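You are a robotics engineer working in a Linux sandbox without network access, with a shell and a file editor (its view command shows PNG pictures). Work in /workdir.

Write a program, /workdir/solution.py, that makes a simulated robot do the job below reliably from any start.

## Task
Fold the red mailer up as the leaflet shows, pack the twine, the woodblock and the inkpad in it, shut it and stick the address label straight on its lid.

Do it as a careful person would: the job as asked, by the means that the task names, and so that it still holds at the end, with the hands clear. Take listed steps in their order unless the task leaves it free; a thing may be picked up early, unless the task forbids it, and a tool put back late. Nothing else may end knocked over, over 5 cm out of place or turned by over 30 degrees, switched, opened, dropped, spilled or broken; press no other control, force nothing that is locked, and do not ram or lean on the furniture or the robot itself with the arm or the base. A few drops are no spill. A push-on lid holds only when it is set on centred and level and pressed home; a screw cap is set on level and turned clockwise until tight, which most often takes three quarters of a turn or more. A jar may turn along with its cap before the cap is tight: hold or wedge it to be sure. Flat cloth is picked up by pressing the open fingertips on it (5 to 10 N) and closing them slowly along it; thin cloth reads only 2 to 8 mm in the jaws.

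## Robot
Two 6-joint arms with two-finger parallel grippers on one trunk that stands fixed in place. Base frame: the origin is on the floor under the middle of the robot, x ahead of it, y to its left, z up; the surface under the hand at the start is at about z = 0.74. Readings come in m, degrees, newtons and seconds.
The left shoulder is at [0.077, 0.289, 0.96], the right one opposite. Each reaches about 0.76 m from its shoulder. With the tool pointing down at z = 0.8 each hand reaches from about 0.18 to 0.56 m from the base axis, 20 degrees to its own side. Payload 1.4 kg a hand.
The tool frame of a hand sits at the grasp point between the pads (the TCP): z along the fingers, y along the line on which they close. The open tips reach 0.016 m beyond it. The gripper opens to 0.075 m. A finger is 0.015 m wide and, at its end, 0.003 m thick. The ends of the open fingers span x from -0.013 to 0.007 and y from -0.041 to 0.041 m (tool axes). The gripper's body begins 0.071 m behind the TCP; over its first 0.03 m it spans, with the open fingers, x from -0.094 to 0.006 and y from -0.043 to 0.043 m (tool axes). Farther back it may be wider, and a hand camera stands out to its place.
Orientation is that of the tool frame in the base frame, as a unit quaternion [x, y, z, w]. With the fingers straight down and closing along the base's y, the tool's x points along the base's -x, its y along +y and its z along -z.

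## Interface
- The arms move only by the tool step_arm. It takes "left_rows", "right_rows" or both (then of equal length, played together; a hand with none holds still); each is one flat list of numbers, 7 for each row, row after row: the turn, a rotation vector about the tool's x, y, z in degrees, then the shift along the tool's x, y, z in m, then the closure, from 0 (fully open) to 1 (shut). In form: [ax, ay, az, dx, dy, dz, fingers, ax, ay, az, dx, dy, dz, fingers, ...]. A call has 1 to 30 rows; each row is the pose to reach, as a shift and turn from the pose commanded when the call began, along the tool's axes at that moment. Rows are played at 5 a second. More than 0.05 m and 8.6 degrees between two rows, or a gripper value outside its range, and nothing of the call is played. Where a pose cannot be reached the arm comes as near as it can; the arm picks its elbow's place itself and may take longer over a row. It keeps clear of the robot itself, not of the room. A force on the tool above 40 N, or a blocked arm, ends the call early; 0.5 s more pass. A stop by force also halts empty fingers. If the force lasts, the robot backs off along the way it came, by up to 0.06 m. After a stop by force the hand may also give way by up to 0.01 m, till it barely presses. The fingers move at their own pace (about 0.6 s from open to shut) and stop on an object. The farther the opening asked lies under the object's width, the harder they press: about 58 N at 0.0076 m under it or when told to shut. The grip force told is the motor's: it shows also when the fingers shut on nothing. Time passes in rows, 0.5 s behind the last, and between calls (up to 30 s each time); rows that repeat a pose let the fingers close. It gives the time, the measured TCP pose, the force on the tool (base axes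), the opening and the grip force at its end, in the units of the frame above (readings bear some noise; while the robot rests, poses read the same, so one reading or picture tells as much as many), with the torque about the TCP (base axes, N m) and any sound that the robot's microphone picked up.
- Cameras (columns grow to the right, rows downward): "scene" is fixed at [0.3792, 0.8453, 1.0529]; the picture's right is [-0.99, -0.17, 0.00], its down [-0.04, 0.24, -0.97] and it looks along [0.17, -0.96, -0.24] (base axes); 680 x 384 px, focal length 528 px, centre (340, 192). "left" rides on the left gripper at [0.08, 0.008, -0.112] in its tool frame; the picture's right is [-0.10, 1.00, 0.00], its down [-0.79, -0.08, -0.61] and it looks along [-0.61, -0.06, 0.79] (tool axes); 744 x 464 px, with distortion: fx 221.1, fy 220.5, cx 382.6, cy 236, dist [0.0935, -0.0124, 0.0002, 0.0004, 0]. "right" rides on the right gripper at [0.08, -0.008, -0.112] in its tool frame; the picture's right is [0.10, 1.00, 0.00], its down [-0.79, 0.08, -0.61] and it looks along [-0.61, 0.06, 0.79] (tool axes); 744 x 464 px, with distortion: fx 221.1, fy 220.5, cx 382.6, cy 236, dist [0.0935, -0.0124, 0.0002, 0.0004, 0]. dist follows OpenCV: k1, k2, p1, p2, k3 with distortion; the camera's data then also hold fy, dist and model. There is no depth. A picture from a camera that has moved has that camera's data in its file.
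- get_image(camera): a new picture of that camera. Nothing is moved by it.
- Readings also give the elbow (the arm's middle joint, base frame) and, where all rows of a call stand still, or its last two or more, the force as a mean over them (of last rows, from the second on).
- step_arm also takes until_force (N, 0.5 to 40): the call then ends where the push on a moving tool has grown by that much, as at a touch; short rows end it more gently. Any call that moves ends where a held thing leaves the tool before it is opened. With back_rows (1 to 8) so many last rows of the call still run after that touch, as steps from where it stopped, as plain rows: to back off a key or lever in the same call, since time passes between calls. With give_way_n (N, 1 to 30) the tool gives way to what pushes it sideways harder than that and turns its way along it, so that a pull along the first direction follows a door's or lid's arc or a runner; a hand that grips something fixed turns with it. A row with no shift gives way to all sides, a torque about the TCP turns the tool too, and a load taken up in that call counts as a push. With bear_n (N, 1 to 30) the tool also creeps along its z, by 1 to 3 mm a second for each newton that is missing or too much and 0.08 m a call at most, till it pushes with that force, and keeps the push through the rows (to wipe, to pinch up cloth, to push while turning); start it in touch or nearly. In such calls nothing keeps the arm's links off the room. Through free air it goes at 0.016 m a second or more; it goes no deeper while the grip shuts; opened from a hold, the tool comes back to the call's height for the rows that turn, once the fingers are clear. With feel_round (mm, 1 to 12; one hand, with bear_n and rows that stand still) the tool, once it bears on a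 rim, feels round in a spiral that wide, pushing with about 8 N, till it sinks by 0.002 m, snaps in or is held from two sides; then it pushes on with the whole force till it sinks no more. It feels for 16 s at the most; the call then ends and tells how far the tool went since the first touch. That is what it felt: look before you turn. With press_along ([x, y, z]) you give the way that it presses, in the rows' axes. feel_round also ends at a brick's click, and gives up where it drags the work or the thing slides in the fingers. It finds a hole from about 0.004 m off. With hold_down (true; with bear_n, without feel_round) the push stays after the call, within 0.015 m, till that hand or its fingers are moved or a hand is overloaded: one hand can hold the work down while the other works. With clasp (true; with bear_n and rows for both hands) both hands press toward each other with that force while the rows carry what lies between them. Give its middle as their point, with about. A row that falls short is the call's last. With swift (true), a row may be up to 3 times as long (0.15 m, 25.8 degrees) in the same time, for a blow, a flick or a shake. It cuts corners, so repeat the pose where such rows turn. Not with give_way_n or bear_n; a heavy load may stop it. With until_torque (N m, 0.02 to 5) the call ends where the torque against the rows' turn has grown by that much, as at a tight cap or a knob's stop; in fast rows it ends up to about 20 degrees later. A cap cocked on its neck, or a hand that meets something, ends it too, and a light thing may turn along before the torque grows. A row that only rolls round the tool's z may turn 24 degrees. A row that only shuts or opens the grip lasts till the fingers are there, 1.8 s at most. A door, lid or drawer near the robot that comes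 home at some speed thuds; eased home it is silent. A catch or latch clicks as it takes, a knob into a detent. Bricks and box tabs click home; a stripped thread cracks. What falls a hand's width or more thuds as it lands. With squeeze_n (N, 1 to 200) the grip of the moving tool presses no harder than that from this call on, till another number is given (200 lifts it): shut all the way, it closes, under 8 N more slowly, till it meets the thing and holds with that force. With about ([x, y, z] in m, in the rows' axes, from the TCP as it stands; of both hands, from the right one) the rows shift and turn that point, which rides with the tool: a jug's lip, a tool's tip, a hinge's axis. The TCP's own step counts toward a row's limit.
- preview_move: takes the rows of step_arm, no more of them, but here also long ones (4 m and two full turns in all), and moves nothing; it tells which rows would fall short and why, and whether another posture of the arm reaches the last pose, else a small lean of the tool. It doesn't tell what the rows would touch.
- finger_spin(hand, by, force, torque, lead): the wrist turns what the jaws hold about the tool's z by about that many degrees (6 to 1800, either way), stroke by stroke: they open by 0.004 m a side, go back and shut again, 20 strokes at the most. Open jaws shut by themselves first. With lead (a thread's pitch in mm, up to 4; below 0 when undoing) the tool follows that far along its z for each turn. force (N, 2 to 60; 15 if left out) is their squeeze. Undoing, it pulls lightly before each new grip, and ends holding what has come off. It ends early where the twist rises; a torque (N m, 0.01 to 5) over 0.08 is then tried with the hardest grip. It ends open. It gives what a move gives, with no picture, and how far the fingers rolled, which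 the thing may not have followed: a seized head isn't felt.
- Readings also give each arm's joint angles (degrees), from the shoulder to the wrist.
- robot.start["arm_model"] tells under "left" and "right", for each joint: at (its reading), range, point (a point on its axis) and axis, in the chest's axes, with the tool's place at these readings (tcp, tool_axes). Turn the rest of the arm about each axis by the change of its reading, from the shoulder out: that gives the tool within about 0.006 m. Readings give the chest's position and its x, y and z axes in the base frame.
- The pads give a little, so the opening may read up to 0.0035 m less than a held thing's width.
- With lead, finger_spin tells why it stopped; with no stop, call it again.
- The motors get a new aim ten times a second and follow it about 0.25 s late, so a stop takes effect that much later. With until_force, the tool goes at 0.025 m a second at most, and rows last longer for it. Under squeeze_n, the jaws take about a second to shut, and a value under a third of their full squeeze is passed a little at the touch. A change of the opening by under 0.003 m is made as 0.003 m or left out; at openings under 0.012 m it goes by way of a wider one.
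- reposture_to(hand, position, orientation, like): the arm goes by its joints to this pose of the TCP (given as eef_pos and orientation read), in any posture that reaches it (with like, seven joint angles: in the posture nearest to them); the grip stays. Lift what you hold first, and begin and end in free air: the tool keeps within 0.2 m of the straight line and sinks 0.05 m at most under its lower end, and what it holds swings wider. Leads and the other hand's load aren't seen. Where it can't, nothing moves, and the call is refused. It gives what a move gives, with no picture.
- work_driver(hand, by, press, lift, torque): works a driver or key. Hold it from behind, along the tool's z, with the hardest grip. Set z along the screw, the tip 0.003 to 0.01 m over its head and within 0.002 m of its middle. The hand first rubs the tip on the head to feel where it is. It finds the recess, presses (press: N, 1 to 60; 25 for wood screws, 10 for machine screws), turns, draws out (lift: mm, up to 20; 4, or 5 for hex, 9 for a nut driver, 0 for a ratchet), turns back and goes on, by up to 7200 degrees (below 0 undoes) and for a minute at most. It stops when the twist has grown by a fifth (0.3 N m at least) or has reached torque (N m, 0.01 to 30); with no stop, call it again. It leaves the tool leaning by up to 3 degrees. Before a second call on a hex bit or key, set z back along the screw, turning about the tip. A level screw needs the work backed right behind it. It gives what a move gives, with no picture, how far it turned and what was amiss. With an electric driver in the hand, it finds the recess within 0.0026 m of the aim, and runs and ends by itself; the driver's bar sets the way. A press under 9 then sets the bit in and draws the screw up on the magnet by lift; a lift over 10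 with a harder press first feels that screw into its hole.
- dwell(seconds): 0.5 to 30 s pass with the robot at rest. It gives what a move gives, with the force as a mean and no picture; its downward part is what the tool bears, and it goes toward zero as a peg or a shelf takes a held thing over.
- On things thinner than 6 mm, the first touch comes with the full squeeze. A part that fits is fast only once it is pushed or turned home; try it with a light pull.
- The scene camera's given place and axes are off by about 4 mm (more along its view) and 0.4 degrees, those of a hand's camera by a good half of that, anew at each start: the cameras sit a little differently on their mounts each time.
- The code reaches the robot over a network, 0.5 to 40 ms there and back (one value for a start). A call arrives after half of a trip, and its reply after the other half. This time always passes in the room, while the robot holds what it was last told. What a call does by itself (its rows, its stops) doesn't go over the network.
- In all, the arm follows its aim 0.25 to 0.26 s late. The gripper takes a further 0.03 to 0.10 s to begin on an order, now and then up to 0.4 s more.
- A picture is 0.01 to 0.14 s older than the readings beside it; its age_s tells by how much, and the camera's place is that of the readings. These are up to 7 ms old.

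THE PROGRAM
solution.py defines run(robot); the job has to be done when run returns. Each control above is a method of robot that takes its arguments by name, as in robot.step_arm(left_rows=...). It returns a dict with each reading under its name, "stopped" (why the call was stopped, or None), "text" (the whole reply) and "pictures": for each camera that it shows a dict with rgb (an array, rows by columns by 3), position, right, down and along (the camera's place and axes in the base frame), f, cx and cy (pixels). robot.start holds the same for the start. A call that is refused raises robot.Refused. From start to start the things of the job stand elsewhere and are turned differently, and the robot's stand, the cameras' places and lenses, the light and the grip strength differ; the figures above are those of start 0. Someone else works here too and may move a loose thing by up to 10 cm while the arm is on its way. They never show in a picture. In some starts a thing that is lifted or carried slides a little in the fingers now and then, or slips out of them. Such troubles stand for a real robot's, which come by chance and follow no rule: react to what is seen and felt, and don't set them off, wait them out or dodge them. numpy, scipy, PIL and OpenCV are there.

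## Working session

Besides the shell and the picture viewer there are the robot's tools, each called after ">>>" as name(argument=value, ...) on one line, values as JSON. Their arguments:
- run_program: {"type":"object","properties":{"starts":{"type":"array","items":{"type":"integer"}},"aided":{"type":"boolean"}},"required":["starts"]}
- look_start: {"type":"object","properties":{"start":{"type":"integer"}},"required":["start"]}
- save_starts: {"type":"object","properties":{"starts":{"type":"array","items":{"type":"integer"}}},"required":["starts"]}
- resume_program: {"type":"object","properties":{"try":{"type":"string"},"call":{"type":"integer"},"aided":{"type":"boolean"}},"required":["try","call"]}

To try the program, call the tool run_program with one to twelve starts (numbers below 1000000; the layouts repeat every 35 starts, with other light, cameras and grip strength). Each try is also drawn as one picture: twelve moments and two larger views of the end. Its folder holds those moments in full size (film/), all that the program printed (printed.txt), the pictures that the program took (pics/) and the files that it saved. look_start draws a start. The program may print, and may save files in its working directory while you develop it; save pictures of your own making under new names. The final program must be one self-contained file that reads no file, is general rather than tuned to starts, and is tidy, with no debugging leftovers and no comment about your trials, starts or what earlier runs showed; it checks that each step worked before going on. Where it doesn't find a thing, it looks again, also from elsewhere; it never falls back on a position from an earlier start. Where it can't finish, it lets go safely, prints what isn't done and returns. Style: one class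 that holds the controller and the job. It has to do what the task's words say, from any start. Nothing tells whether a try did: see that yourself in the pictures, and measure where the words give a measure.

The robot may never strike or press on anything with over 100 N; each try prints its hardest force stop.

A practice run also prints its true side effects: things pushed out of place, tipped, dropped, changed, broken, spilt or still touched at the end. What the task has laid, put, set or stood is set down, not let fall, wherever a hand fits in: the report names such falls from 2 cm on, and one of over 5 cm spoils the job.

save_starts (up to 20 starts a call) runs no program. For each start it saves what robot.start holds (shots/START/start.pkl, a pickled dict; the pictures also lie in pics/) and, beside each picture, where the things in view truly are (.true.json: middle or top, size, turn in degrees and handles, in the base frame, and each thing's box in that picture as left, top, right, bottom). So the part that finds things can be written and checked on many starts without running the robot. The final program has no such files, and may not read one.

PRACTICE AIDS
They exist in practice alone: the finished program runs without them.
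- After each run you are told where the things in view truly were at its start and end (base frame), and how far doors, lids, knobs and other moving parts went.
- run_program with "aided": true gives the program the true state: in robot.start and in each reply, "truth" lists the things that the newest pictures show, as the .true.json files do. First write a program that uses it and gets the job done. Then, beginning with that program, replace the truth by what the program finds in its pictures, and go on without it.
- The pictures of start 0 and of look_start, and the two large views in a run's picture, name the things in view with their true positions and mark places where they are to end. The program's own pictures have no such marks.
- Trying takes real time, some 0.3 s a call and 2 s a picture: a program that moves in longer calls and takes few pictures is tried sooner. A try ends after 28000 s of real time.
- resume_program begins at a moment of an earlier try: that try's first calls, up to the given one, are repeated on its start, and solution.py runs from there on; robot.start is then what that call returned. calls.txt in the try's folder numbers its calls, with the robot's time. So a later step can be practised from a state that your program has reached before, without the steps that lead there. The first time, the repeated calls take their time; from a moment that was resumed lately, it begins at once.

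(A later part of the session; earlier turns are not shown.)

```bash
cd /workdir; wc -l src/*.py solution.py; cat src/25_goods.py
```

```text
   185 src/00_head.py
   144 src/01_model.py
    31 src/02_state.py
   188 src/03_things.py
    50 src/04_table.py
    53 src/05_plan.py
   424 src/10_core.py
   106 src/20_survey.py
   193 src/25_goods.py
   147 src/27_site.py
   389 src/30_fold.py
   323 src/50_shut.py
    40 src/70_work.py
    92 src/80_dev.py
     3 src/90_main.py
  2212 solution.py
  4580 total

    # ------------------------------------------------------------------ handling the goods

    def hold(self, place, turn, lean):
        """The fingertip pose that holds one of the goods at a place."""
        return placed(place, self.level(place) + 0.01) @ pose(R=hand_axes(turn, lean)) @ pose([0.002, 0, 0.005])

    def best_hold(self, name, place, lean, turns, spare):
        """The room that the best way to hold a thing at a place leaves, and its turn."""
        hand, gap, tips = self.porter[name], GOODS[name][0] + spare, [self.hold(place, turn, lean) for turn in turns]
        room = np.minimum(self.ease(hand, tips, gap, (name, "table", *self.flat_panels())),
                          self.ease(hand, [raised(tip, 0.04) for tip in tips], gap, (name, "table")))
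        return room.max(), turns[room.argmax()]

    def best_transfer(self, name, goal, headings):
        """The room that the best way to take a thing to a place leaves, with its turn, lean and last heading."""
        ways = []
        for lean in (20, 14, 26, 6, 34, -5, 45, 52):
            first, turn = self.best_hold(name, self.things[name], lean, GOODS[name][1], self.spare(name))
            last, heading = self.best_hold(name, goal, lean, headings, 0.007)
            ways.append((min(first, 0.012) + min(last, 0.012) - 0.005 * (lean > 40), first, turn, lean, heading))
        return max(ways, key=lambda way: way[0])[1:]

    def spare(self, name):
        """How much wider than a thing the fingers open to pick it up."""
        return 0.012 if self.in_mailer(self.things[name]) else 0.026

    def last_look(self, name):
        """Correct a thing's place by a picture from just above it. Returns whether it still lies there."""
        if self.in_mailer(self.things[name]):
            return True
        view = self.view(self.porter[name])
        likeness, place = self.spot(view, name, self.things[name], 0.035)
        old, new = (placed(spot)[:3, 3] - view["pose"][:3, 3] for spot in (self.things[name], place))
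        change = wrap(place[2] - self.things[name][2], GOODS[name][1][1]) * (name != "twine")
        if likeness < 0.5 or abs(change) > 25 or norm(np.cross(unit(old), new)) > 0.014:
            return False
        self.things[name] = np.array([*place[:2], self.things[name][2] + change])
        return True

    def drag(self, name, toward):
        """Close the fingers anyhow on a thing that cannot be gripped squarely, and slide it toward a spot."""
        hand, place = self.porter[name], self.things[name].copy()
        gap = min(GOODS[name][0] + 1.5 * self.spare(name), OPEN)
        way = np.array([*(toward[:2] - place[:2]), 0])
        way *= min(1, 0.08 / norm(way))
        out = unit(place[:2] - arm_base(hand)[:2])
        grips = np.array(list(product((0, 0.006, 0.012), place[2] + np.arange(0, 360, 15),
                                      (-28, -15, 5, 20, 35, 44, 51, 56))))
        tips = [pose([*place[:2] - short * out + 0.00017 * lean * cos_sin(heading), self.level(place) + 0.0065],
                     hand_axes(heading, lean)) for short, heading, lean in grips]
        ease = np.array([self.ease(hand, [pose(shift) @ tip for tip in tips], gap, (name, "table", *self.flat_panels()))
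                         for shift in (0 * UP, 0.025 * UP, way / 2, way / 2 + 0.05 * UP, way, way + 0.05 * UP)])
        halfway, all_the_way = ease[:4].min(0).clip(None, 0.015), ease.min(0) > 0.008
        best = np.argmax(halfway + 0.004 * all_the_way - 0.5 * grips[:, 0] - 0.00003 * np.abs(grips[:, 2] - 15))
        tip, way = tips[best], way if all_the_way[best] or norm(way) < 0.04 else way / 2
        self.note('drag', name, grips[best] * [1000, 1, 1], 1000 * ease[:, best])  # dev
        self.go(hand, raised(tip, 0.025), gap)
        self.last_look(name)
        tip = pose([*(self.things[name] - place)[:2], 0]) @ tip
        self.move(hand, raised(tip, 0.025), raised(tip, 0.004), speed=0.1)
        self.settle(hand, tip)
        self.fingers(hand, 0.02)
        self.say('drag grip', hands=[hand])  # dev
        self.note('   tip', 1000 * (self.tip(hand)[:3, 3] - [*self.things[name][:2], TABLE]), 100 * tip[:3, 2], 100 * tip[:3, 1])  # dev
        self.move(hand, pose(way) @ raised(self.aim(hand), 0.003), speed=0.08)
        self.retreat(hand, (None, gap), None, raised(self.aim(hand), 0.05))
        self.things[name][:2] += way[:2]

    def pick_up(self, name, turn, lean):
        """Grip a thing, after a last look from just above it, and lift it. Returns whether it is in the hand."""
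        hand, width = self.porter[name], GOODS[name][0]
        self.go(hand, raised(self.hold(self.things[name], turn, lean), 0.05), width + self.spare(name))
        if not self.last_look(name):
            return False
        tip = self.hold(self.things[name], turn, lean)
        if not self.move(hand, raised(tip, 0.025), raised(tip, 0.004), speed=0.1):
            return False
        self.settle(hand, tip)
        self.fingers(hand, width - 0.011)
        self.say('gripped', hands=[hand])  # dev
        self.move(hand, raised(tip, 0.035), speed=0.1, carrying=True)
        self.say('lifted', hands=[hand])  # dev
        return self.holds(name)

    def holds(self, name):
        hand = self.porter[name]
        return abs(self.now[f"{hand}_finger_gap"] - GOODS[name][0]) < 0.008 and self.now[f"{hand}_grip_force"] > 8

    def put_down(self, name, tip):
        """Lower a thing to a pose and let go of it. Returns whether it was held all the way."""
        hand = self.porter[name]
        for height in (0.024, 0.008):
            if self.move(hand, self.ahead(hand, raised(tip, height)), speed=0.08, carrying=True) and height > 0.02:
                self.settle(hand, raised(tip, height))
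        self.move(hand, self.ahead(hand, raised(tip, -0.002)), speed=0.04)
        held = self.holds(name)
        self.say('down', hands=[hand])  # dev
        self.retreat(hand, (None, GOODS[name][0] + 0.007), None, raised(self.aim(hand), 0.06))
        return held

    def transfer(self, name, turn, lean, goal):
        """Take a thing to a new place. goal: gives the fingertips' pose there from the present estimate."""
        height = 0.07 if self.seated and not self.in_mailer(self.things[name]) else 0.035
        hand, held = self.porter[name], self.pick_up(name, turn, lean)
        if held:
            way = self.route(hand, raised(goal(), height), GOODS[name][0], but=[name], load=(-0.012, 0.028))
            held = self.move(hand, *way, speed=0.2, carrying=True) or self.holds(name)
        if held:
            if self.seated:
                self.recheck(mm=2)
            self.move(hand, raised(goal(), height), carrying=True)
            held = self.put_down(name, goal())
        else:
            self.say('lost', hands=[hand])  # dev
            self.let_go(hand, GOODS[name][0] + 0.012, 0.02)
        self.things[name][:2] = self.tip(hand)[:2, 3]
        return held

    def handy_spot(self, name, room, hands):
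        """The best spot for a thing within the reach of some hands, and the room there."""
        for other in GOODS:
            if other != name:
                room = np.minimum(room, norm(MAP[..., :2] - self.things[other][:2], axis=-1) - 0.035)
        reach = np.max([norm((MAP - arm_base(hand))[..., :2], axis=-1) for hand in hands], axis=0)
        margins = [self.map["edge"] - 0.03, self.map["low"] - 0.08, MAP[..., 0] - 0.26, 0.66 - reach,
                   norm(MAP - feeder_block(self.things["label"])[0][:3, 3], axis=-1) - 0.17,
                   *(SIDE[hand] * MAP[..., 1] + 0.16 for hand in hands)]
        room = np.where(np.min(margins, axis=0) > 0, room, -1)
        merit = (room.clip(None, 0.052) - 0.03 * norm(MAP[..., :2] - self.things[name][:2], axis=-1)
                 - 0.15 * (np.abs(reach - 0.38) - 0.1).clip(0))
        best = np.unravel_index(merit.argmax(), merit.shape)
        return MAP[best], room[best]

    def set_aside(self, name, room, *others):
        """Move a thing to a spot that is handy, also for other hands.

        room: for each cell of the map, how far it is from where the thing must not be."""
        hand = self.porter[name]
        self.park(OTHER[hand])
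        for _ in range(9):
            self.locate(name)
            goal = (*self.handy_spot(name, room, (hand, *others))[0][:2], 0)
            ease, turn, lean, heading = self.best_transfer(name, goal, range(-90, 91, 30))
            self.note('aside', name, np.array(goal) * 1000, 'room %.3f ease %.3f' % (map_value(room, goal), ease), turn, lean, heading)  # dev
            if ease < 0.004:
                self.drag(name, np.array([0.4, 0.22 * SIDE[hand]]))
            elif self.transfer(name, turn, lean, lambda: self.hold(goal, heading, lean)):
                self.things[name][2] = heading - turn
                return
        raise Trouble(f"the {name} could not be moved")

    def bring_near(self, name):
        """Put a thing where the left hand can take it. If it lies behind the open lid, slide the box aside for that."""
        beside, (x, y, _) = (apply(inv(self.box()), points) for points in (MAP, placed(self.things[name])[:3, 3]))
        if abs(x) < 0.15 and 0.06 < y < 0.2:
            grip = {RIGHT: [((85, 0, 22), 90, 30, 0)], LEFT: []}
            self.sites["aside"] = self.choose_site(place_of(self.box() @ pose([x + 0.2, 0, 0])), grip, BASE, CORNERS)
            self.porter[name] = LEFT
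            self.grip_side(RIGHT)
            self.leave_box("aside")
            self.set_aside(name, -beside[..., 0] - 0.13, LEFT)
            self.grip_side(RIGHT)
            self.leave_box("lid")
        else:
            self.set_aside(name, np.maximum(np.abs(beside[..., 0]) - 0.13, -beside[..., 1] - 0.1), LEFT)
            self.porter[name] = LEFT

    def pack(self, name):
        """Set a thing down in its slot, and see that it lies clear of the flaps that come down with the lid."""
        def slot():
            return place_of(self.box() @ pose(np.divide([*GOODS[name][2], 0], 1000)))

        if self.porter[name] == RIGHT:
            self.bring_near(name)
        self.park(RIGHT)
        set_down = False
        for attempt in range(8):
            self.locate(name)
            self.recheck()
            ease, turn, lean, _ = self.best_transfer(name, slot(), [90])
            self.note('pack', name, 'ease %.3f' % ease, turn, lean)  # dev
            clear_of_flaps = self.in_mailer(self.things[name], np.array([0.072, 0.055]) - GOODS[name][0] / 2)
            if clear_of_flaps and (set_down or ease < 0 or attempt > 4):
                return
            set_down = False
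            if ease > (0 if self.in_mailer(self.things[name]) else 0.004):
                set_down = self.transfer(name, turn, lean, lambda: self.hold(slot(), 90, lean))
            elif self.in_mailer(self.things[name]):
                self.drag(name, slot())
            else:
                self.bring_near(name)
        raise Trouble(f"the {name} could not be packed")
```

```bash
cd /workdir; cat src/20_survey.py; cat tools/aside.py; cat /tmp/t.py; cat /tmp/A /tmp/B
```

```text
    # ------------------------------------------------------------------ finding things

    def watch(self, hand, spot, distance=0.15):
        """Take a picture of a spot with a hand's camera, from where the mailer does not hide it."""
        tips = [pose(spot, hand_axes(heading, lean)) @ pose([-0.02, 0, -distance])
                for heading in range(-150, 151, 30) for lean in (-15, 0, 20, 40, 55)]
        frames, now = panel_frames(self.box(), self.angles()), inv(self.tip(hand))
        eyes = [apply(tip, camera_mount(hand)[:3, 3] - TIP) for tip in tips]
        patch = ground_grid(spot, 0.025, 0.025, spot[2])
        cost = [0.00004 * norm(turn_of(now @ tip)) - 0.02 * unit(eye - spot)[2]
                + 0.05 * (first_hit(frames, eye, patch)[1] < 0.9).mean() for tip, eye in zip(tips, eyes)]
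        self.go(hand, tips[np.argmax(self.ease(hand, tips, OPEN).clip(None, 0.02) * 3 - cost)], OPEN)
        return self.view(hand)

    def flat_panels(self):
        return [name for name in PANELS if all(abs(self.angles()[crease]) < 3 for crease in lineage(name))]

    def level(self, place):
        """The height of what a thing at a place lies on."""
        local = apply(inv(self.box()), [*place[:2], TABLE])
        return TABLE + CARD * any(beyond_outline(PANELS[name][3], local) < 0 for name in self.flat_panels())

    def in_mailer(self, place, half=(0.088, 0.057)):
        local = apply(inv(self.box()), [*place[:2], TABLE])
        return self.seated and (np.abs(local[:2]) < half).all()

    def spot(self, view, name, centre, half):
        """A thing's likeness and place in a picture. Finds off the table, or of another thing, are passed over."""
        view, ground = dict(view, rgb=view["rgb"].copy()), (self.level(centre), self.in_mailer(centre))
        for _ in GOODS:
            likeness, place = find_thing(view, name, np.array(centre), half, *ground)
            self.seen(name, likeness, place)  # dev
            rivals = [1 if self.in_mailer(place) and norm((self.things[other] - place)[:2]) < 0.012
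                      else find_thing(view, other, place, 0.012, *ground)[0] for other in GOODS if other != name]
            if map_value(self.map["edge"], place) > -0.06 and likeness > max(rivals):
                return likeness, place
            patch = project(view, apply(placed(place, TABLE + 0.02), np.c_[oval(54, 54), np.zeros(18)]))
            paint(view["rgb"], np.nan_to_num(patch), RED)
        return 0.0, place

    def locate(self, name):
        """Look for a thing where it was last seen, then around there, and then all over its side of the table."""
        hand, z = self.porter[name], TABLE + THINGS[name][0]
        around = [spot for spot in self.things[name][:2] + 0.09 * cos_sin(np.arange(0, 360, 90)).T
                  if map_value(self.map["edge"], spot) > 0]
        spots = [(0.45, -0.38), (0.28, -0.5), (0.6, -0.4), (0.12, -0.62)]
        if hand == LEFT:
            spots = [self.box()[:2, 3], (0.45, 0.2), (0.3, 0.15), (0.62, 0.2), (0.3, -0.05), (0.58, 0.0)]
        for spot in [self.things[name][:2], *around, *spots]:
            last = self.things[name]
            for distance, half in ((0.16, 0.17), (0.12, 0.06)):
                try:
                    likeness, place = self.spot(self.watch(hand, [*spot, z], distance), name, spot, half)
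                except Trouble:
                    break
                if likeness < 0.42:
                    break
                expected = half < 0.1 and norm((place - last)[:2]) < 0.03
                if norm(place[:2] - spot) < 0.04 and likeness > (0.58 if expected else 0.72):
                    self.things[name] = place
                    return
                spot, last = place[:2], place if likeness > 0.72 else last
        raise Trouble(f"the {name} is not to be seen")

    def survey(self):
        """Find the blank, gauge both arms against its outline, and map the table with what lies on it."""
        views = [self.view(camera, picture) for camera, picture in self.robot.start["pictures"].items()]
        self.box_moved(15, 5, (0.42, 0, 0))
        self.park(*HANDS)
        views += [self.view(camera) for camera in (*HANDS, "scene")]
        share, place = find_blank(views[-3:])
        if share < 0.4:
            views = [self.watch(hand, [0.42, 0.1 * SIDE[hand], TABLE], 0.22) for hand in HANDS]
            share, place = find_blank(views)
        if share < 0.4:
            raise Trouble("the flat mailer is not to be seen")
        self.box_moved(15, 5, place)
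        self.fit(views[-3:], 32)
        middle = np.array([0.385, np.clip(place[1], -0.08, 0.06), TABLE])
        for hand in HANDS:
            for x, y, z, heading, lean, tilt in GAUGING:
                side = SIDE[hand]
                self.move(hand, pose(middle + [x, side * y, z], hand_axes(side * heading, lean, side * tilt)), None)
                views.append(self.view(hand))
                self.fit(views[-1:], 20)
            self.park(hand)
        self.say('gauged')  # dev
        for view in views:
            view["pose"] = self.camera_pose(view, self.x)
        for name, centre in (*((name, (0.47, 0.15)) for name in GOODS), ("label", (0.38, -0.42))):
            finds = [find_thing(view, name, np.array(centre), 0.33) for view in views[:6]
                     if view["camera"] != OTHER[self.porter[name]]]
            support = [sum(max(likeness - 0.5, 0) for likeness, other in finds
                           if np.hypot(*(other - place)[:2]) < 0.025)
                       for _, place in finds]
            self.things[name] = finds[np.argmax(support)][1]
            self.seen(name, max(support), self.things[name])  # dev
            if max(support) < 0.55:
                self.locate(name)
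        feeder = feeder_block(self.things["label"])[0]
        known = (blank_gap(self.box(), MAP) < 0.02) | (norm(MAP - feeder[:3, 3], axis=-1) < 0.15)
        for name in GOODS:
            known |= norm(MAP[..., :2] - self.things[name][:2], axis=-1) < 0.05
        self.map = map_table(views, np.array([self.box()[:2, 3], *(self.things[name][:2] for name in GOODS)]), known)
        self.show_map(views)  # dev
import sys; runs=sys.argv[1:]; sys.argv=sys.argv[:1]
exec(open('/workdir/tools/sites.py').read())
class Done(Exception): pass
ims=[]
for run in runs:
    run=run.replace('_start','_').replace('_','_start'); j=load(run,1); j.T={}; j.note=lambda *a:0; out=[]; rooms=[]
    j.__dict__.setdefault('missed',{})
    j.tip=lambda h: pose([0.29,0.34*SIDE[h],0.94],hand_axes(-55*SIDE[h],15))
    cache=f'/tmp/sites_{run}.pkl'
    if os.path.exists(cache):
        it=iter(pickle.load(open(cache,'rb')).values()); j.choose_site=lambda *a: next(it)
    first={n:j.things[n].copy() for n in GOODS}
    def set_aside(name,room,*o):
        hand=j.porter[name]; spot,r=j.handy_spot(name,room,(hand,)); goal=(*spot[:2],0); rooms.append(room)
        e,turn,lean,heading=j.best_transfer(name,goal,range(-90,91,30))
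        out.append('%s>%s(%.0f,%.0f) r%.0f/%.0f e%.0f/%.0f'%(name[:3],hand[0],*1000*spot[:2],1000*map_value(room,goal),1000*r,1000*e,1000*j.best_hold(name,goal,lean,[heading],0.007)[0]))
        j.things[name]=np.array([*goal[:2],heading-turn])
    def park(*a,**k): raise Done
    j.set_aside=set_aside; j.park=park
    try: j.lay_ready()
    except Done: pass
    pickle.dump(j.sites,open(cache,'wb'))
    print(run.replace('_start','_'),int(run.split('start')[1])%35,'|',' | '.join(out),flush=True)
    if rooms and len(runs)<5:
        im=cv2.imread(f'/workdir/runs/{run}/map.jpg')[::-1,::-1].transpose(1,0,2).copy()
        im[abs(rooms[0]-0.03)<.003]=0,0,0
        im=cv2.resize(im,None,fx=2,fy=2)
        for n in GOODS: cv2.circle(im,tuple(((j.things[n][:2]-MAP[0,0,:2])/MAP_STEP*2).astype(int)),10,(255,255,0),1)
        ims.append(im.transpose(1,0,2)[::-1,::-1][100:500])
if ims: cv2.imwrite('/tmp/m.png',np.hstack(ims))
import sys; sys.argv=sys.argv[:1]
exec(open('/workdir/tools/sites.py').read())
import json
def pic(f):
    d=json.load(open(f+'.json')); d['rgb']=cv2.imread(f+'.png')[:,:,::-1]; return d
for P,cam,name,c,ns in (('/workdir/runs/111_start545/pics/','left','woodblock',(0.325,0.185),(88,99,101,104,106,108)),('/workdir/runs/111_start558/pics/','right','twine',(0.267,-0.523),(383,385,387,390,394))):
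  j=Dev(R(8)); j.T={}; j.view(cam,pic(P+'000_'+cam))
  for n in ns:
    p=pic(P+'%03d_%s'%(n,cam)); v=make_view(p,j.balance[cam])
    reading=v['pose']@inv(camera_mount(cam))
    v.update(camera=cam,q=arm_angles(cam,reading)[0],lag=np.zeros(6)); v['pose']=j.camera_pose(v,j.x)
    l,pl=find_thing(v,name,np.array(c),0.1)
    print(n,'%.2f'%l,pl*[1000,1000,1],['%s %.2f %s'%(o,*[(a,1000*(b-pl)[:2]) for a,b in [find_thing(v,o,pl,0.012)]][0]) for o in GOODS if o!=name])
085_105 085_106 098_352 090_143 083_74 085_110 085_111 104_427 109_498 090_114 082_45 090_151 085_117 085_118 085_119 085_120 090_156 090_122 090_158
083_54 090_160 086_126 086_127 086_128 090_129 090_165 090_166 083_62 090_168 083_64 083_65 083_66 083_67 086_138 086_173 083_69
```

```bash
cd /workdir; cat src/27_site.py src/04_table.py src/03_things.py
```

```text
    # ------------------------------------------------------------------ laying the blank ready

    def card_room(self, box, outline, shifts=np.zeros((1, 3))):
        """How far an outline of the mailer stays from fixed things, at a pose and shifted from it."""
        rim = apply(box, outline) + shifts[:, None]
        feeder = block_gap(np.concatenate([rim, 0 * rim[..., :1]], -1), *feeder_block(self.things["label"]))
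        return np.minimum(feeder, map_value(self.map["low"], rim)).min(1)

    def site_balls(self, place, poses):
        return np.array([arm_balls(hand, self.at(*station, placed(place)), 0.02)
                         for hand in HANDS for station in poses[hand]])

    def choose_site(self, usual, poses, outline, supports):
        """The place near the usual one that leaves the hands room for some poses and the mailer on the table."""
        best = -np.inf, None
        shifts = [np.array([x, y, yaw]) for x in np.arange(-0.12, 0.055, 0.01) for y in np.arange(-0.21, 0.22, 0.015)
                  for yaw in range(-35, 21, 5)]
        costs = [np.sqrt(norm(shift * [0.2, 0.08, 0.0006]) * 0.01) for shift in shifts]
        for cost, shift in sorted(zip(costs, map(tuple, shifts))):
            if 0.025 - cost < best[0]:
                break
            place = np.add(usual, shift)
            box = placed(place)
            room = min(0.025, self.card_room(box, outline)[0],
                       map_value(self.map["edge"], apply(box, np.c_[supports, np.zeros(len(supports))] / 1000)).min())
            if room - cost > best[0]:
                room = min(room, *(gaps.min() for gaps in self.room_gaps(self.site_balls(place, poses)).values()))
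            if room - cost > best[0]:
                room = min(room, *(0.002 * self.margin(hand, self.at(*station, box))
                                   for hand in HANDS for station in poses[hand]))
            if room - cost > best[0]:
                best = room - cost, place
        self.note('site', best[1] * [1000, 1000, 1], '%.3f' % best[0])  # dev
        return best[1]

    def plan_slide(self, goal):
        """Poses of the flat blank, in small steps to a place, that keep it on the table and off other things."""
        start = place_of(self.box())
        first, last = (apply(placed(place), HUB) for place in (start, goal))
        shifts, short = ground_grid((0, 0), 0.12, 0.015, 0).reshape(-1, 3), wrap(goal[2] - start[2])
        goods = np.array([placed(self.things[name])[:3, 3] for name in GOODS])
        plans = []
        for turn in [short] + [short - 360 * np.sign(short)] * int(abs(short) > 140):
            count = int(max(abs(turn) / 10, norm(last - first) / 0.03)) + 1
            path, merits, shift = [], [], np.zeros(3)
            for i in range(1, count + 1):
                hub = first + (last - first) * i / count
                box = placed([*hub[:2], start[2] + turn * i / count], TABLE + CARD / 2) @ pose(-HUB)
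                room = np.min([self.card_room(box, FLAT, shifts), map_value(self.map["edge"], hub + shifts) - 0.06,
                               0.1 - np.abs(hub[0] + shifts[:, 0] - 0.42)], axis=0)
                merit = (room.clip(None, 0.025)
                         + 0.15 * blank_gap(box, goods - shifts[:, None]).clip(-0.02, 0.045).sum(1)
                         - 0.03 * norm(shifts, axis=1) - 0.04 * norm(shifts - shift, axis=1)
                         - (norm(shifts, axis=1) > 0.04 * (count - i) + 1e-6))
                shift = shifts[merit.argmax()]
                path.append(pose(shift) @ box)
                merits.append(merit.max())
            plans.append((min(merits) + np.mean(merits) - 0.0001 * abs(turn), path))
        return max(plans, key=lambda plan: plan[0])[1]

    def slide(self, path, spots):
        """Bear on two spots of the mailer and slide it along as many of some poses as both hands can follow."""
        path = [self.box(), *path]

        def bearing(hand, point):
            out = (point - arm_base(hand))[:2]
            lean = np.interp(norm(out), (0.25, 0.34, 0.49, 0.6), (-3, 9, 11, 36))
            upright = hand_axes(-15 * SIDE[hand], 0, -8 * SIDE[hand])
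            return pose(point, rot(np.cross([*unit(out), 0], UP), lean) @ upright)

        tracks = {hand: [] for hand in HANDS}
        for hand in HANDS:
            for spot in spots:
                track = []
                for box in path[:8]:
                    tip = bearing(hand, apply(box, np.divide(spot, 1000)))
                    balls, out = arm_balls(hand, tip, 0), (tip[:3, 3] - arm_base(hand))[:2]
                    digs_in = track and norm(out) > 0.515 and unit(out) @ unit((tip - track[-1][0])[:2, 3] + 1e-6) > 0.3
                    if (digs_in or map_value(self.map["edge"], tip[:3, 3]) < 0.025 or self.margin(hand, tip) < 10
                            or min(gaps.min() for gaps in self.room_gaps(balls).values()) < 0.015):
                        break
                    track.append((tip, balls))
                tracks[hand].append(track)
        best = 0, None
        for left in tracks[LEFT]:
            for right in tracks[RIGHT]:
                pairs = []
                for (a, own), (b, other) in zip(left, right):
                    if a[1, 3] - b[1, 3] < 0.08 or ball_gap(own, other).min() < 0.035:
                        break
                    pairs.append((a, b))
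                if len(pairs) > 1:
                    a, b = (tip[:3, 3] for tip in pairs[0])
                    merit = (len(pairs) - 1) * min(norm(a - b), 0.26) - 0.1 * abs(a[0] + b[0] - 0.8)
                    best = max(best, (merit + 1, pairs), key=lambda entry: entry[0])
        if best[1] is None:
            raise Trouble("the hands cannot both reach the mailer")
        strokes = {}
        for hand, tips in zip(HANDS, zip(*best[1])):
            if ball_gap(arm_balls(hand, tips[0], 0), arm_balls(OTHER[hand], self.tip(OTHER[hand]), 0)).min() < 0.04:
                self.park(OTHER[hand])
            self.go(hand, raised(tips[0], 0.015))
            strokes[hand] = [raised(tips[0], -0.002), self.pushing(hand, tips[0], -9 * UP), None]
            strokes[hand] += [self.pushing(hand, b, 5 * unit(b[:3, 3] - a[:3, 3] + 1e-6) - 9 * UP)
                              for a, b in zip(tips, tips[1:])]
        self.play(strokes, speed=0.08, in_step=True)
        self.say('slid', hands=HANDS)  # dev
        self.lift(*HANDS, height=0.06)
        self.box_moved(10, 4, place_of(path[len(best[1]) - 1]))
        self.look_anew()

    def look_anew(self):
        """Look with all cameras; a blank that is still flat is sought all over the table."""
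        if not self.seated:
            share, place = find_blank([self.view(camera) for camera in (*HANDS, "scene")])
            self.box_moved(8, 4, place if share > 0.5 else None)
        self.look(*HANDS, "scene")

    def lies_at(self, place, slack=1.0):
        miss = place_of(self.box()) - place
        return np.hypot(*miss[:2]) < 0.012 * slack and abs(wrap(miss[2])) < 4 * slack

    def lay_ready(self):
        """Choose where to fold, clear the goods out of the way and slide the blank there."""
        self.sites = {name: self.choose_site(*site) for name, site in SITES.items()}
        boxes = [placed(place) for place in self.sites.values()]
        boxes = [blend(a, b, t) for a, b in zip(boxes, boxes[1:-1]) for t in np.linspace(0, 1, 7)]
        flaps = [map_oblong(box, 0.212, 0.06) for box in boxes]
        behind_lid = map_oblong(placed(self.sites["lid"]) @ pose([0, 0.2, 0]), 0.14, 0.2)
        balls = np.concatenate([self.site_balls(self.sites[name], site[1]) for name, site in SITES.items()])
        low = [norm(MAP[..., :2] - (x, y), axis=-1) - r for x, y, z, r in balls.reshape(-1, 4) if z - r < TABLE + 0.026]
        swept = [blank_gap(box, MAP) for box in self.plan_slide(self.sites["walls"])]
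        room = np.min([*swept, *flaps, behind_lid, *low], axis=0)
        for name in sorted(GOODS, key=lambda name: map_value(room, self.things[name])):
            if map_value(room, self.things[name]) < 0.036:
                free = np.minimum(room, blank_gap(self.box(), MAP))
                if self.handy_spot(name, free, [LEFT])[1] < min(0.025, self.handy_spot(name, free, [RIGHT])[1]):
                    self.porter[name] = RIGHT
                self.set_aside(name, free)
        self.park(*HANDS)
        self.look_anew()
        for attempt in range(14):
            if self.lies_at(self.sites["walls"], max(1, attempt / 7)):
                return
            self.slide(self.plan_slide(self.sites["walls"]), BLANK_SPOTS)
        raise Trouble("the blank would not slide into place")

MAP_STEP = 0.005
MAP = ground_grid((0.5, -0.1), 0.65, MAP_STEP, TABLE)


def map_distance(mask):
    """For each cell of the map, how far away the marked cells are (below 0 among them)."""
    outside, inside = (cv2.distanceTransform(m.astype(np.uint8), cv2.DIST_L2, 5) for m in (~mask, mask))
    return (MAP_STEP * (outside - inside)).clip(-1, 1)


def map_oblong(frame, *half):
    """For each cell of the map, how far away an oblong around a frame is."""
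    return norm((np.abs(apply(inv(frame), MAP)[..., :2]) - half).clip(0), axis=-1)


def map_value(layer, points):
    cells = np.rint((np.asarray(points)[..., :2] - MAP[0, 0, :2]) / MAP_STEP).astype(int).clip(0, len(MAP) - 1)
    return layer[cells[..., 1], cells[..., 0]]


def map_table(views, inside, known):
    """Maps of how far each spot is from the table's edge, from anything lying on it, and from anything tall.

    inside: points that are surely on the table; known: cells under things that are kept track of elsewhere."""
    pictures = np.array([sample(view["rgb"], project(view, MAP)) for view in views])
    wood, card, seen = is_wood(pictures), is_card(pictures), pictures.max(-1) > 85
    warmth = np.log((pictures[..., 1] - pictures[..., 2]).clip(0) + 15)
    best = -np.inf, None
    for turn in np.arange(-60, 60.1, 2):
        total, edges = 0, []
        for normal in (cos_sin(turn), cos_sin(turn - 90)):
            shift = np.rint(2.4 * normal[::-1]).astype(int)
            inner, outer = (lambda a, s=s: np.roll(a, s * shift, (1, 2)) for s in (-1, 1))
            valid = inner(wood) & outer(seen & ~card)
            drop = ((inner(warmth) - outer(warmth)).clip(-0.3, 0.3) * valid).sum(0) / (valid.sum(0) + 1.5)
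            depth = MAP[..., :2] @ normal - (inside @ normal).min()
            near = (depth > -0.35) & (depth < -0.01)
            votes = np.bincount((-depth[near] / 0.01).astype(int), drop[near])
            total += votes.max()
            edges.append(depth + 0.01 * (votes.argmax() + 0.5))
        if total > best[0]:
            best = total, np.min(edges, 0)
    edge = best[1]
    covered = (wood.sum(0) < 0.15 * seen.sum(0)) & (edge > 0.02) & ~known
    tall = covered & (is_paper(pictures).sum(0) > 0.3 * seen.sum(0))
    low, tall = (cv2.morphologyEx(m.astype(np.uint8), cv2.MORPH_OPEN, disc(5)) > 0 for m in (covered, tall))
    return {"edge": edge, "low": map_distance(low), "tall": map_distance(tall)}



def oblong(width, depth, y=0.0):
    return (np.array([(-1, -1), (1, -1), (1, 1), (-1, 1)]) * [width / 2, depth / 2] + [0, y]) / 1000


def oval(width, depth, turn=0.0):
    return cos_sin(np.arange(0, 360, 20)).T * [width, depth] / 2000 @ rot("z", turn)[:2, :2].T


# What the things look like: height, colour around them, colour of their sides, and the shapes on top.
WOOD, SLATE, RED = (215, 175, 128), (62, 65, 72), (130, 40, 35)
LABEL = [(oblong(60, 80), (242, 242, 242)), (oblong(42, 14, -25), (150, 150, 150))]
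GLARE = oblong(30, 30), (205, 225, 215)
THINGS = {
    "twine": (0.018, WOOD, (140, 95, 25), [(oval(47, 47), (245, 230, 215)), (oval(8.5, 8.5), (70, 65, 60))]),
    "woodblock": (0.018, WOOD, (115, 82, 50), [(oblong(50, 36), (250, 222, 170)), (oval(40, 10, 22), (135, 148, 100))]),
    "inkpad": (0.018, WOOD, (50, 70, 55), [(oblong(33, 33), (75, 135, 105))]),
    "label": (FEEDER, SLATE, SLATE, [(oblong(80, 70, 40), SLATE), *LABEL]),
    "stuck label": (0.0, WOOD, WOOD, LABEL),
}

# The goods: width between the fingers, turns at which they can be gripped, slot in the mailer (mm).
GOODS = {
    "twine": (0.047, range(0, 360, 20), (19, 25)),
    "woodblock": (0.036, (0, 180), (-30, -3)),
    "inkpad": (0.034, (0, 90, 180, 270), (23, -22)),
}


def placed(place, z=TABLE):
    """The level frame at a place (x, y, yaw)."""
    return pose([place[0], place[1], z], rot("z", place[2]))


def place_of(T):
    return np.array([*T[:2, 3], np.degrees(np.arctan2(T[1, 0], T[0, 0]))])


def feeder_block(label):
    """The frame and half sizes of a block around the feeder that holds the label at a place."""
    return placed(label, TABLE + FEEDER / 2) @ pose([0, 0.031, 0]), np.array([0.06, 0.072, FEEDER / 2])


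def ground_grid(centre, half, step, z):
    """Points of a level square; columns run along x and rows along y."""
    run = np.arange(-round(half / step), round(half / step) + 1) * step
    x, y = np.meshgrid(centre[0] + run, centre[1] + run)
    return np.stack([x, y, np.full_like(x, z)], -1)


def paint(image, corners, colour):
    cv2.fillConvexPoly(image, cv2.convexHull((np.clip(corners, -3e4, 3e4) * 16).astype(np.int32)), colour, 8, 4)


def stencil(shapes, half, step, ground):
    """A small picture of convex shapes (outline, colour), laid out like a ground grid."""
    size = 2 * round(half / step) + 1
    image = np.full((4 * size, 4 * size, len(ground)), ground, np.float32)
    for outline, colour in shapes:
        paint(image, outline / step * 4 + 2 * size - 0.5, colour)
    return cv2.resize(image, (size, size), interpolation=cv2.INTER_AREA)


def disc(radius):
    return cv2.getStructuringElement(cv2.MORPH_ELLIPSE, (2 * round(radius) + 1,) * 2)


def blur(image, sigma):
    return cv2.GaussianBlur(image, (0, 0), sigma)


def yellowness(rgb):
    return (rgb[..., 1] - rgb[..., 2]) / (rgb[..., 1] + rgb[..., 2] + 12)


def is_wood(rgb, darkest=95):
    return (np.abs(yellowness(rgb) - 0.19) < 0.115) & (np.abs(redness(rgb) - 0.1) < 0.1) & (rgb[..., 0] > darkest)


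def is_paper(rgb):
    return (rgb.min(-1) > 120) & (rgb.min(-1) > 0.8 * rgb.max(-1))


def robot_mask(rgb):
    """1 on and around large dark grey patches, such as the arms."""
    grey = (rgb.max(-1) < 125) & (yellowness(rgb) < 0.08) & (redness(rgb) < 0.22)
    return cv2.dilate(cv2.erode(grey.astype(np.uint8), disc(2)), disc(7))


def card_evidence(rgb):
    """1 where the card shows, -1 where the table shows, about 0 where something else may hide the card."""
    return is_card(rgb).astype(np.float32) - np.maximum(is_wood(rgb, 25), (rgb[..., 1] > 120) * np.float32(0.3))


def straighten(view):
    """Evidence for the card's inner and its deeper red outer face, in small pictures without the lens's distortion,
    with their focal length and centre."""
    focal, centre = (350, (225, 128)) if view["camera"] == "scene" else (110, (160, 110))
    x, y = np.meshgrid(*(np.arange(-c, c + 1) / focal for c in centre))
    rgb = sample(view["rgb"], project(view, apply(view["pose"], np.stack([x, y, np.ones_like(x)], -1))))
    outside = is_card(rgb) * ((redness(rgb) - 0.475) * 10).clip(-0.5, 0.5)
    return (card_evidence(rgb) - outside.clip(0), card_evidence(rgb) + outside.clip(None, 0)), focal, centre


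def overlap(view, frames):
    """The card evidence of a picture, summed over the model's silhouette."""
    evidence, focal, centre = view["straight"]
    mask = np.zeros(evidence[0].shape, np.uint8)
    seen = {name: inv(view["pose"]) @ frame for name, frame in frames.items()}
    faces = [(PANELS[name][3] @ T[:3, :2].T + T[:3, 3], T[:3, 2] @ T[:3, 3] > 0) for name, T in seen.items()]
    for corners, outside in sorted(faces, key=lambda face: (face[1], -norm(face[0].mean(0)))):
        ahead = corners[:, 2] > 0.01
        if not ahead.all():
            cuts = [a + (b - a) * (0.01 - a[2]) / (b[2] - a[2]) for a in corners[ahead] for b in corners[~ahead]]
            corners = np.array([*corners[ahead], *cuts])
        if len(corners):
            paint(mask, corners[:, :2] / corners[:, 2:] * focal + centre, 1 + int(outside))
    return float(evidence[0][mask == 1].sum() + evidence[1][mask == 2].sum())


def card_to_wood(rgb):
    """A picture with the card in the table's colour, so that a thing looks the same on either."""
    return np.where(is_card(rgb)[..., None], (rgb[..., :1] * np.float32(WOOD) / 165).clip(0, 255), rgb)


def tones(rgb):
    """Brightness and hue, such that exposure and colour cast only add a constant."""
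    return np.log(rgb + 40) @ np.float32([[1 / 3, 2.5, 0], [1 / 3, -2.5, 1.5], [1 / 3, 0, -1.5]])


def match_thing(view, name, centre, half, step, yaws, level, boxed):
    """The best likeness (up to 1) of a thing in a picture within a square, and its place."""
    height, around, side, shapes = THINGS[name]
    eye, outline = view["pose"][:3, 3], shapes[0][0]
    foot = (eye[:2] - centre[:2]) * height / (eye[2] - level)
    rim = 0.01
    size = norm(outline, axis=1).max() + rim
    grid = ground_grid(centre, half + size, step, level + height)
    rgb = sample(view["rgb"], project(view, grid))
    rgb, around = (rgb, RED) if boxed else (card_to_wood(rgb), around)
    seen = tones(blur(rgb, 0.0015 / step))
    exposure = max(1, np.median(rgb[..., 2]) / around[2]) if around == WOOD else 1
    best, white = (-1.0, None), view["rgb"][::4, ::4].max((0, 1)).clip(220)
    for yaw, glare in product(yaws, ([], [GLARE]) if name == "inkpad" else ([],)):
        top = [(shape @ rot("z", yaw)[:2, :2].T, colour) for shape, colour in shapes + glare]
        body = np.r_[top[0][0], top[0][0] + foot]
        cover = stencil([(body, 1)], size, step, (0,))
        light = exposure * (1 - 0.6 * (name in GOODS) * blur(cover, 0.006 / step) * (1 - cover))
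        model = stencil([(body, side)] + top, size, step, around) * light[..., None]
        model = tones(blur(np.minimum(model, white), 0.0015 / step))
        mask = cv2.dilate(stencil([(shape, 1) for shape, _ in top], size, step, (0,)).round(), disc(rim / step))
        mean, square = (cv2.filter2D(image, -1, mask / mask.sum()) for image in (seen, (seen ** 2).sum(-1)))
        model = (model - model[mask > 0].mean(0)) * mask[..., None]
        shared = sum(cv2.filter2D(seen[..., k], -1, model[..., k] / mask.sum()) for k in range(3))
        edge = slice(len(mask) // 2, -(len(mask) // 2))
        likeness = (2 * shared / (square - (mean ** 2).sum(-1) + (model ** 2).sum() / mask.sum()))[edge, edge]
        spot = np.unravel_index(likeness.argmax(), likeness.shape)
        if likeness[spot] > best[0]:
            best = float(likeness[spot]), np.array([*grid[edge, edge][spot][:2], yaw])
    return best


def find_thing(view, name, centre, half, level=TABLE, boxed=False):
    """Search a picture for a thing, coarsely and then finely. Gives the likeness and the place."""
    yaws, step = {"twine": ([0], 0.003), "woodblock": (range(0, 180, 20), 0.0025),
                  "inkpad": (range(0, 90, 15), 0.003)}.get(name, (range(0, 360, 15), 0.006))
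    _, place = match_thing(view, name, centre, half, step, yaws, level, boxed)
    for turns, half, step in (((-12, -8, -4, 0, 4, 8, 12), 2 * step, step / 2), ((-2, -1, 0, 1, 2), step, step / 4)):
        turns = place[2] + np.array(turns if len(yaws) > 1 else yaws)
        likeness, place = match_thing(view, name, place, half, step, turns, level, boxed)
    return likeness, place


def find_blank(views):
    """The flat blank's place, and the share of its area that speaks for it."""
    step, reach = 0.006, 0.31
    grid = ground_grid((0.45, 0.0), 0.6, step, TABLE + CARD)
    evidence = np.mean([card_evidence(sample(view["rgb"], project(view, grid))) for view in views], 0)
    best = -1.0, None
    for yaw in range(-180, 180, 5):
        turn = rot("z", yaw)[:2, :2]
        card = stencil([(panel[3] @ turn.T, 1) for panel in PANELS.values()], reach, step, (0,))
        share = cv2.filter2D(evidence, -1, (2 * card - cv2.dilate(card, disc(5))) / card.sum(), borderType=0)
        spot = np.unravel_index(share.argmax(), share.shape)
        if share[spot] > best[0]:
            best = float(share[spot]), np.array([*grid[spot][:2], yaw])
    return best
```

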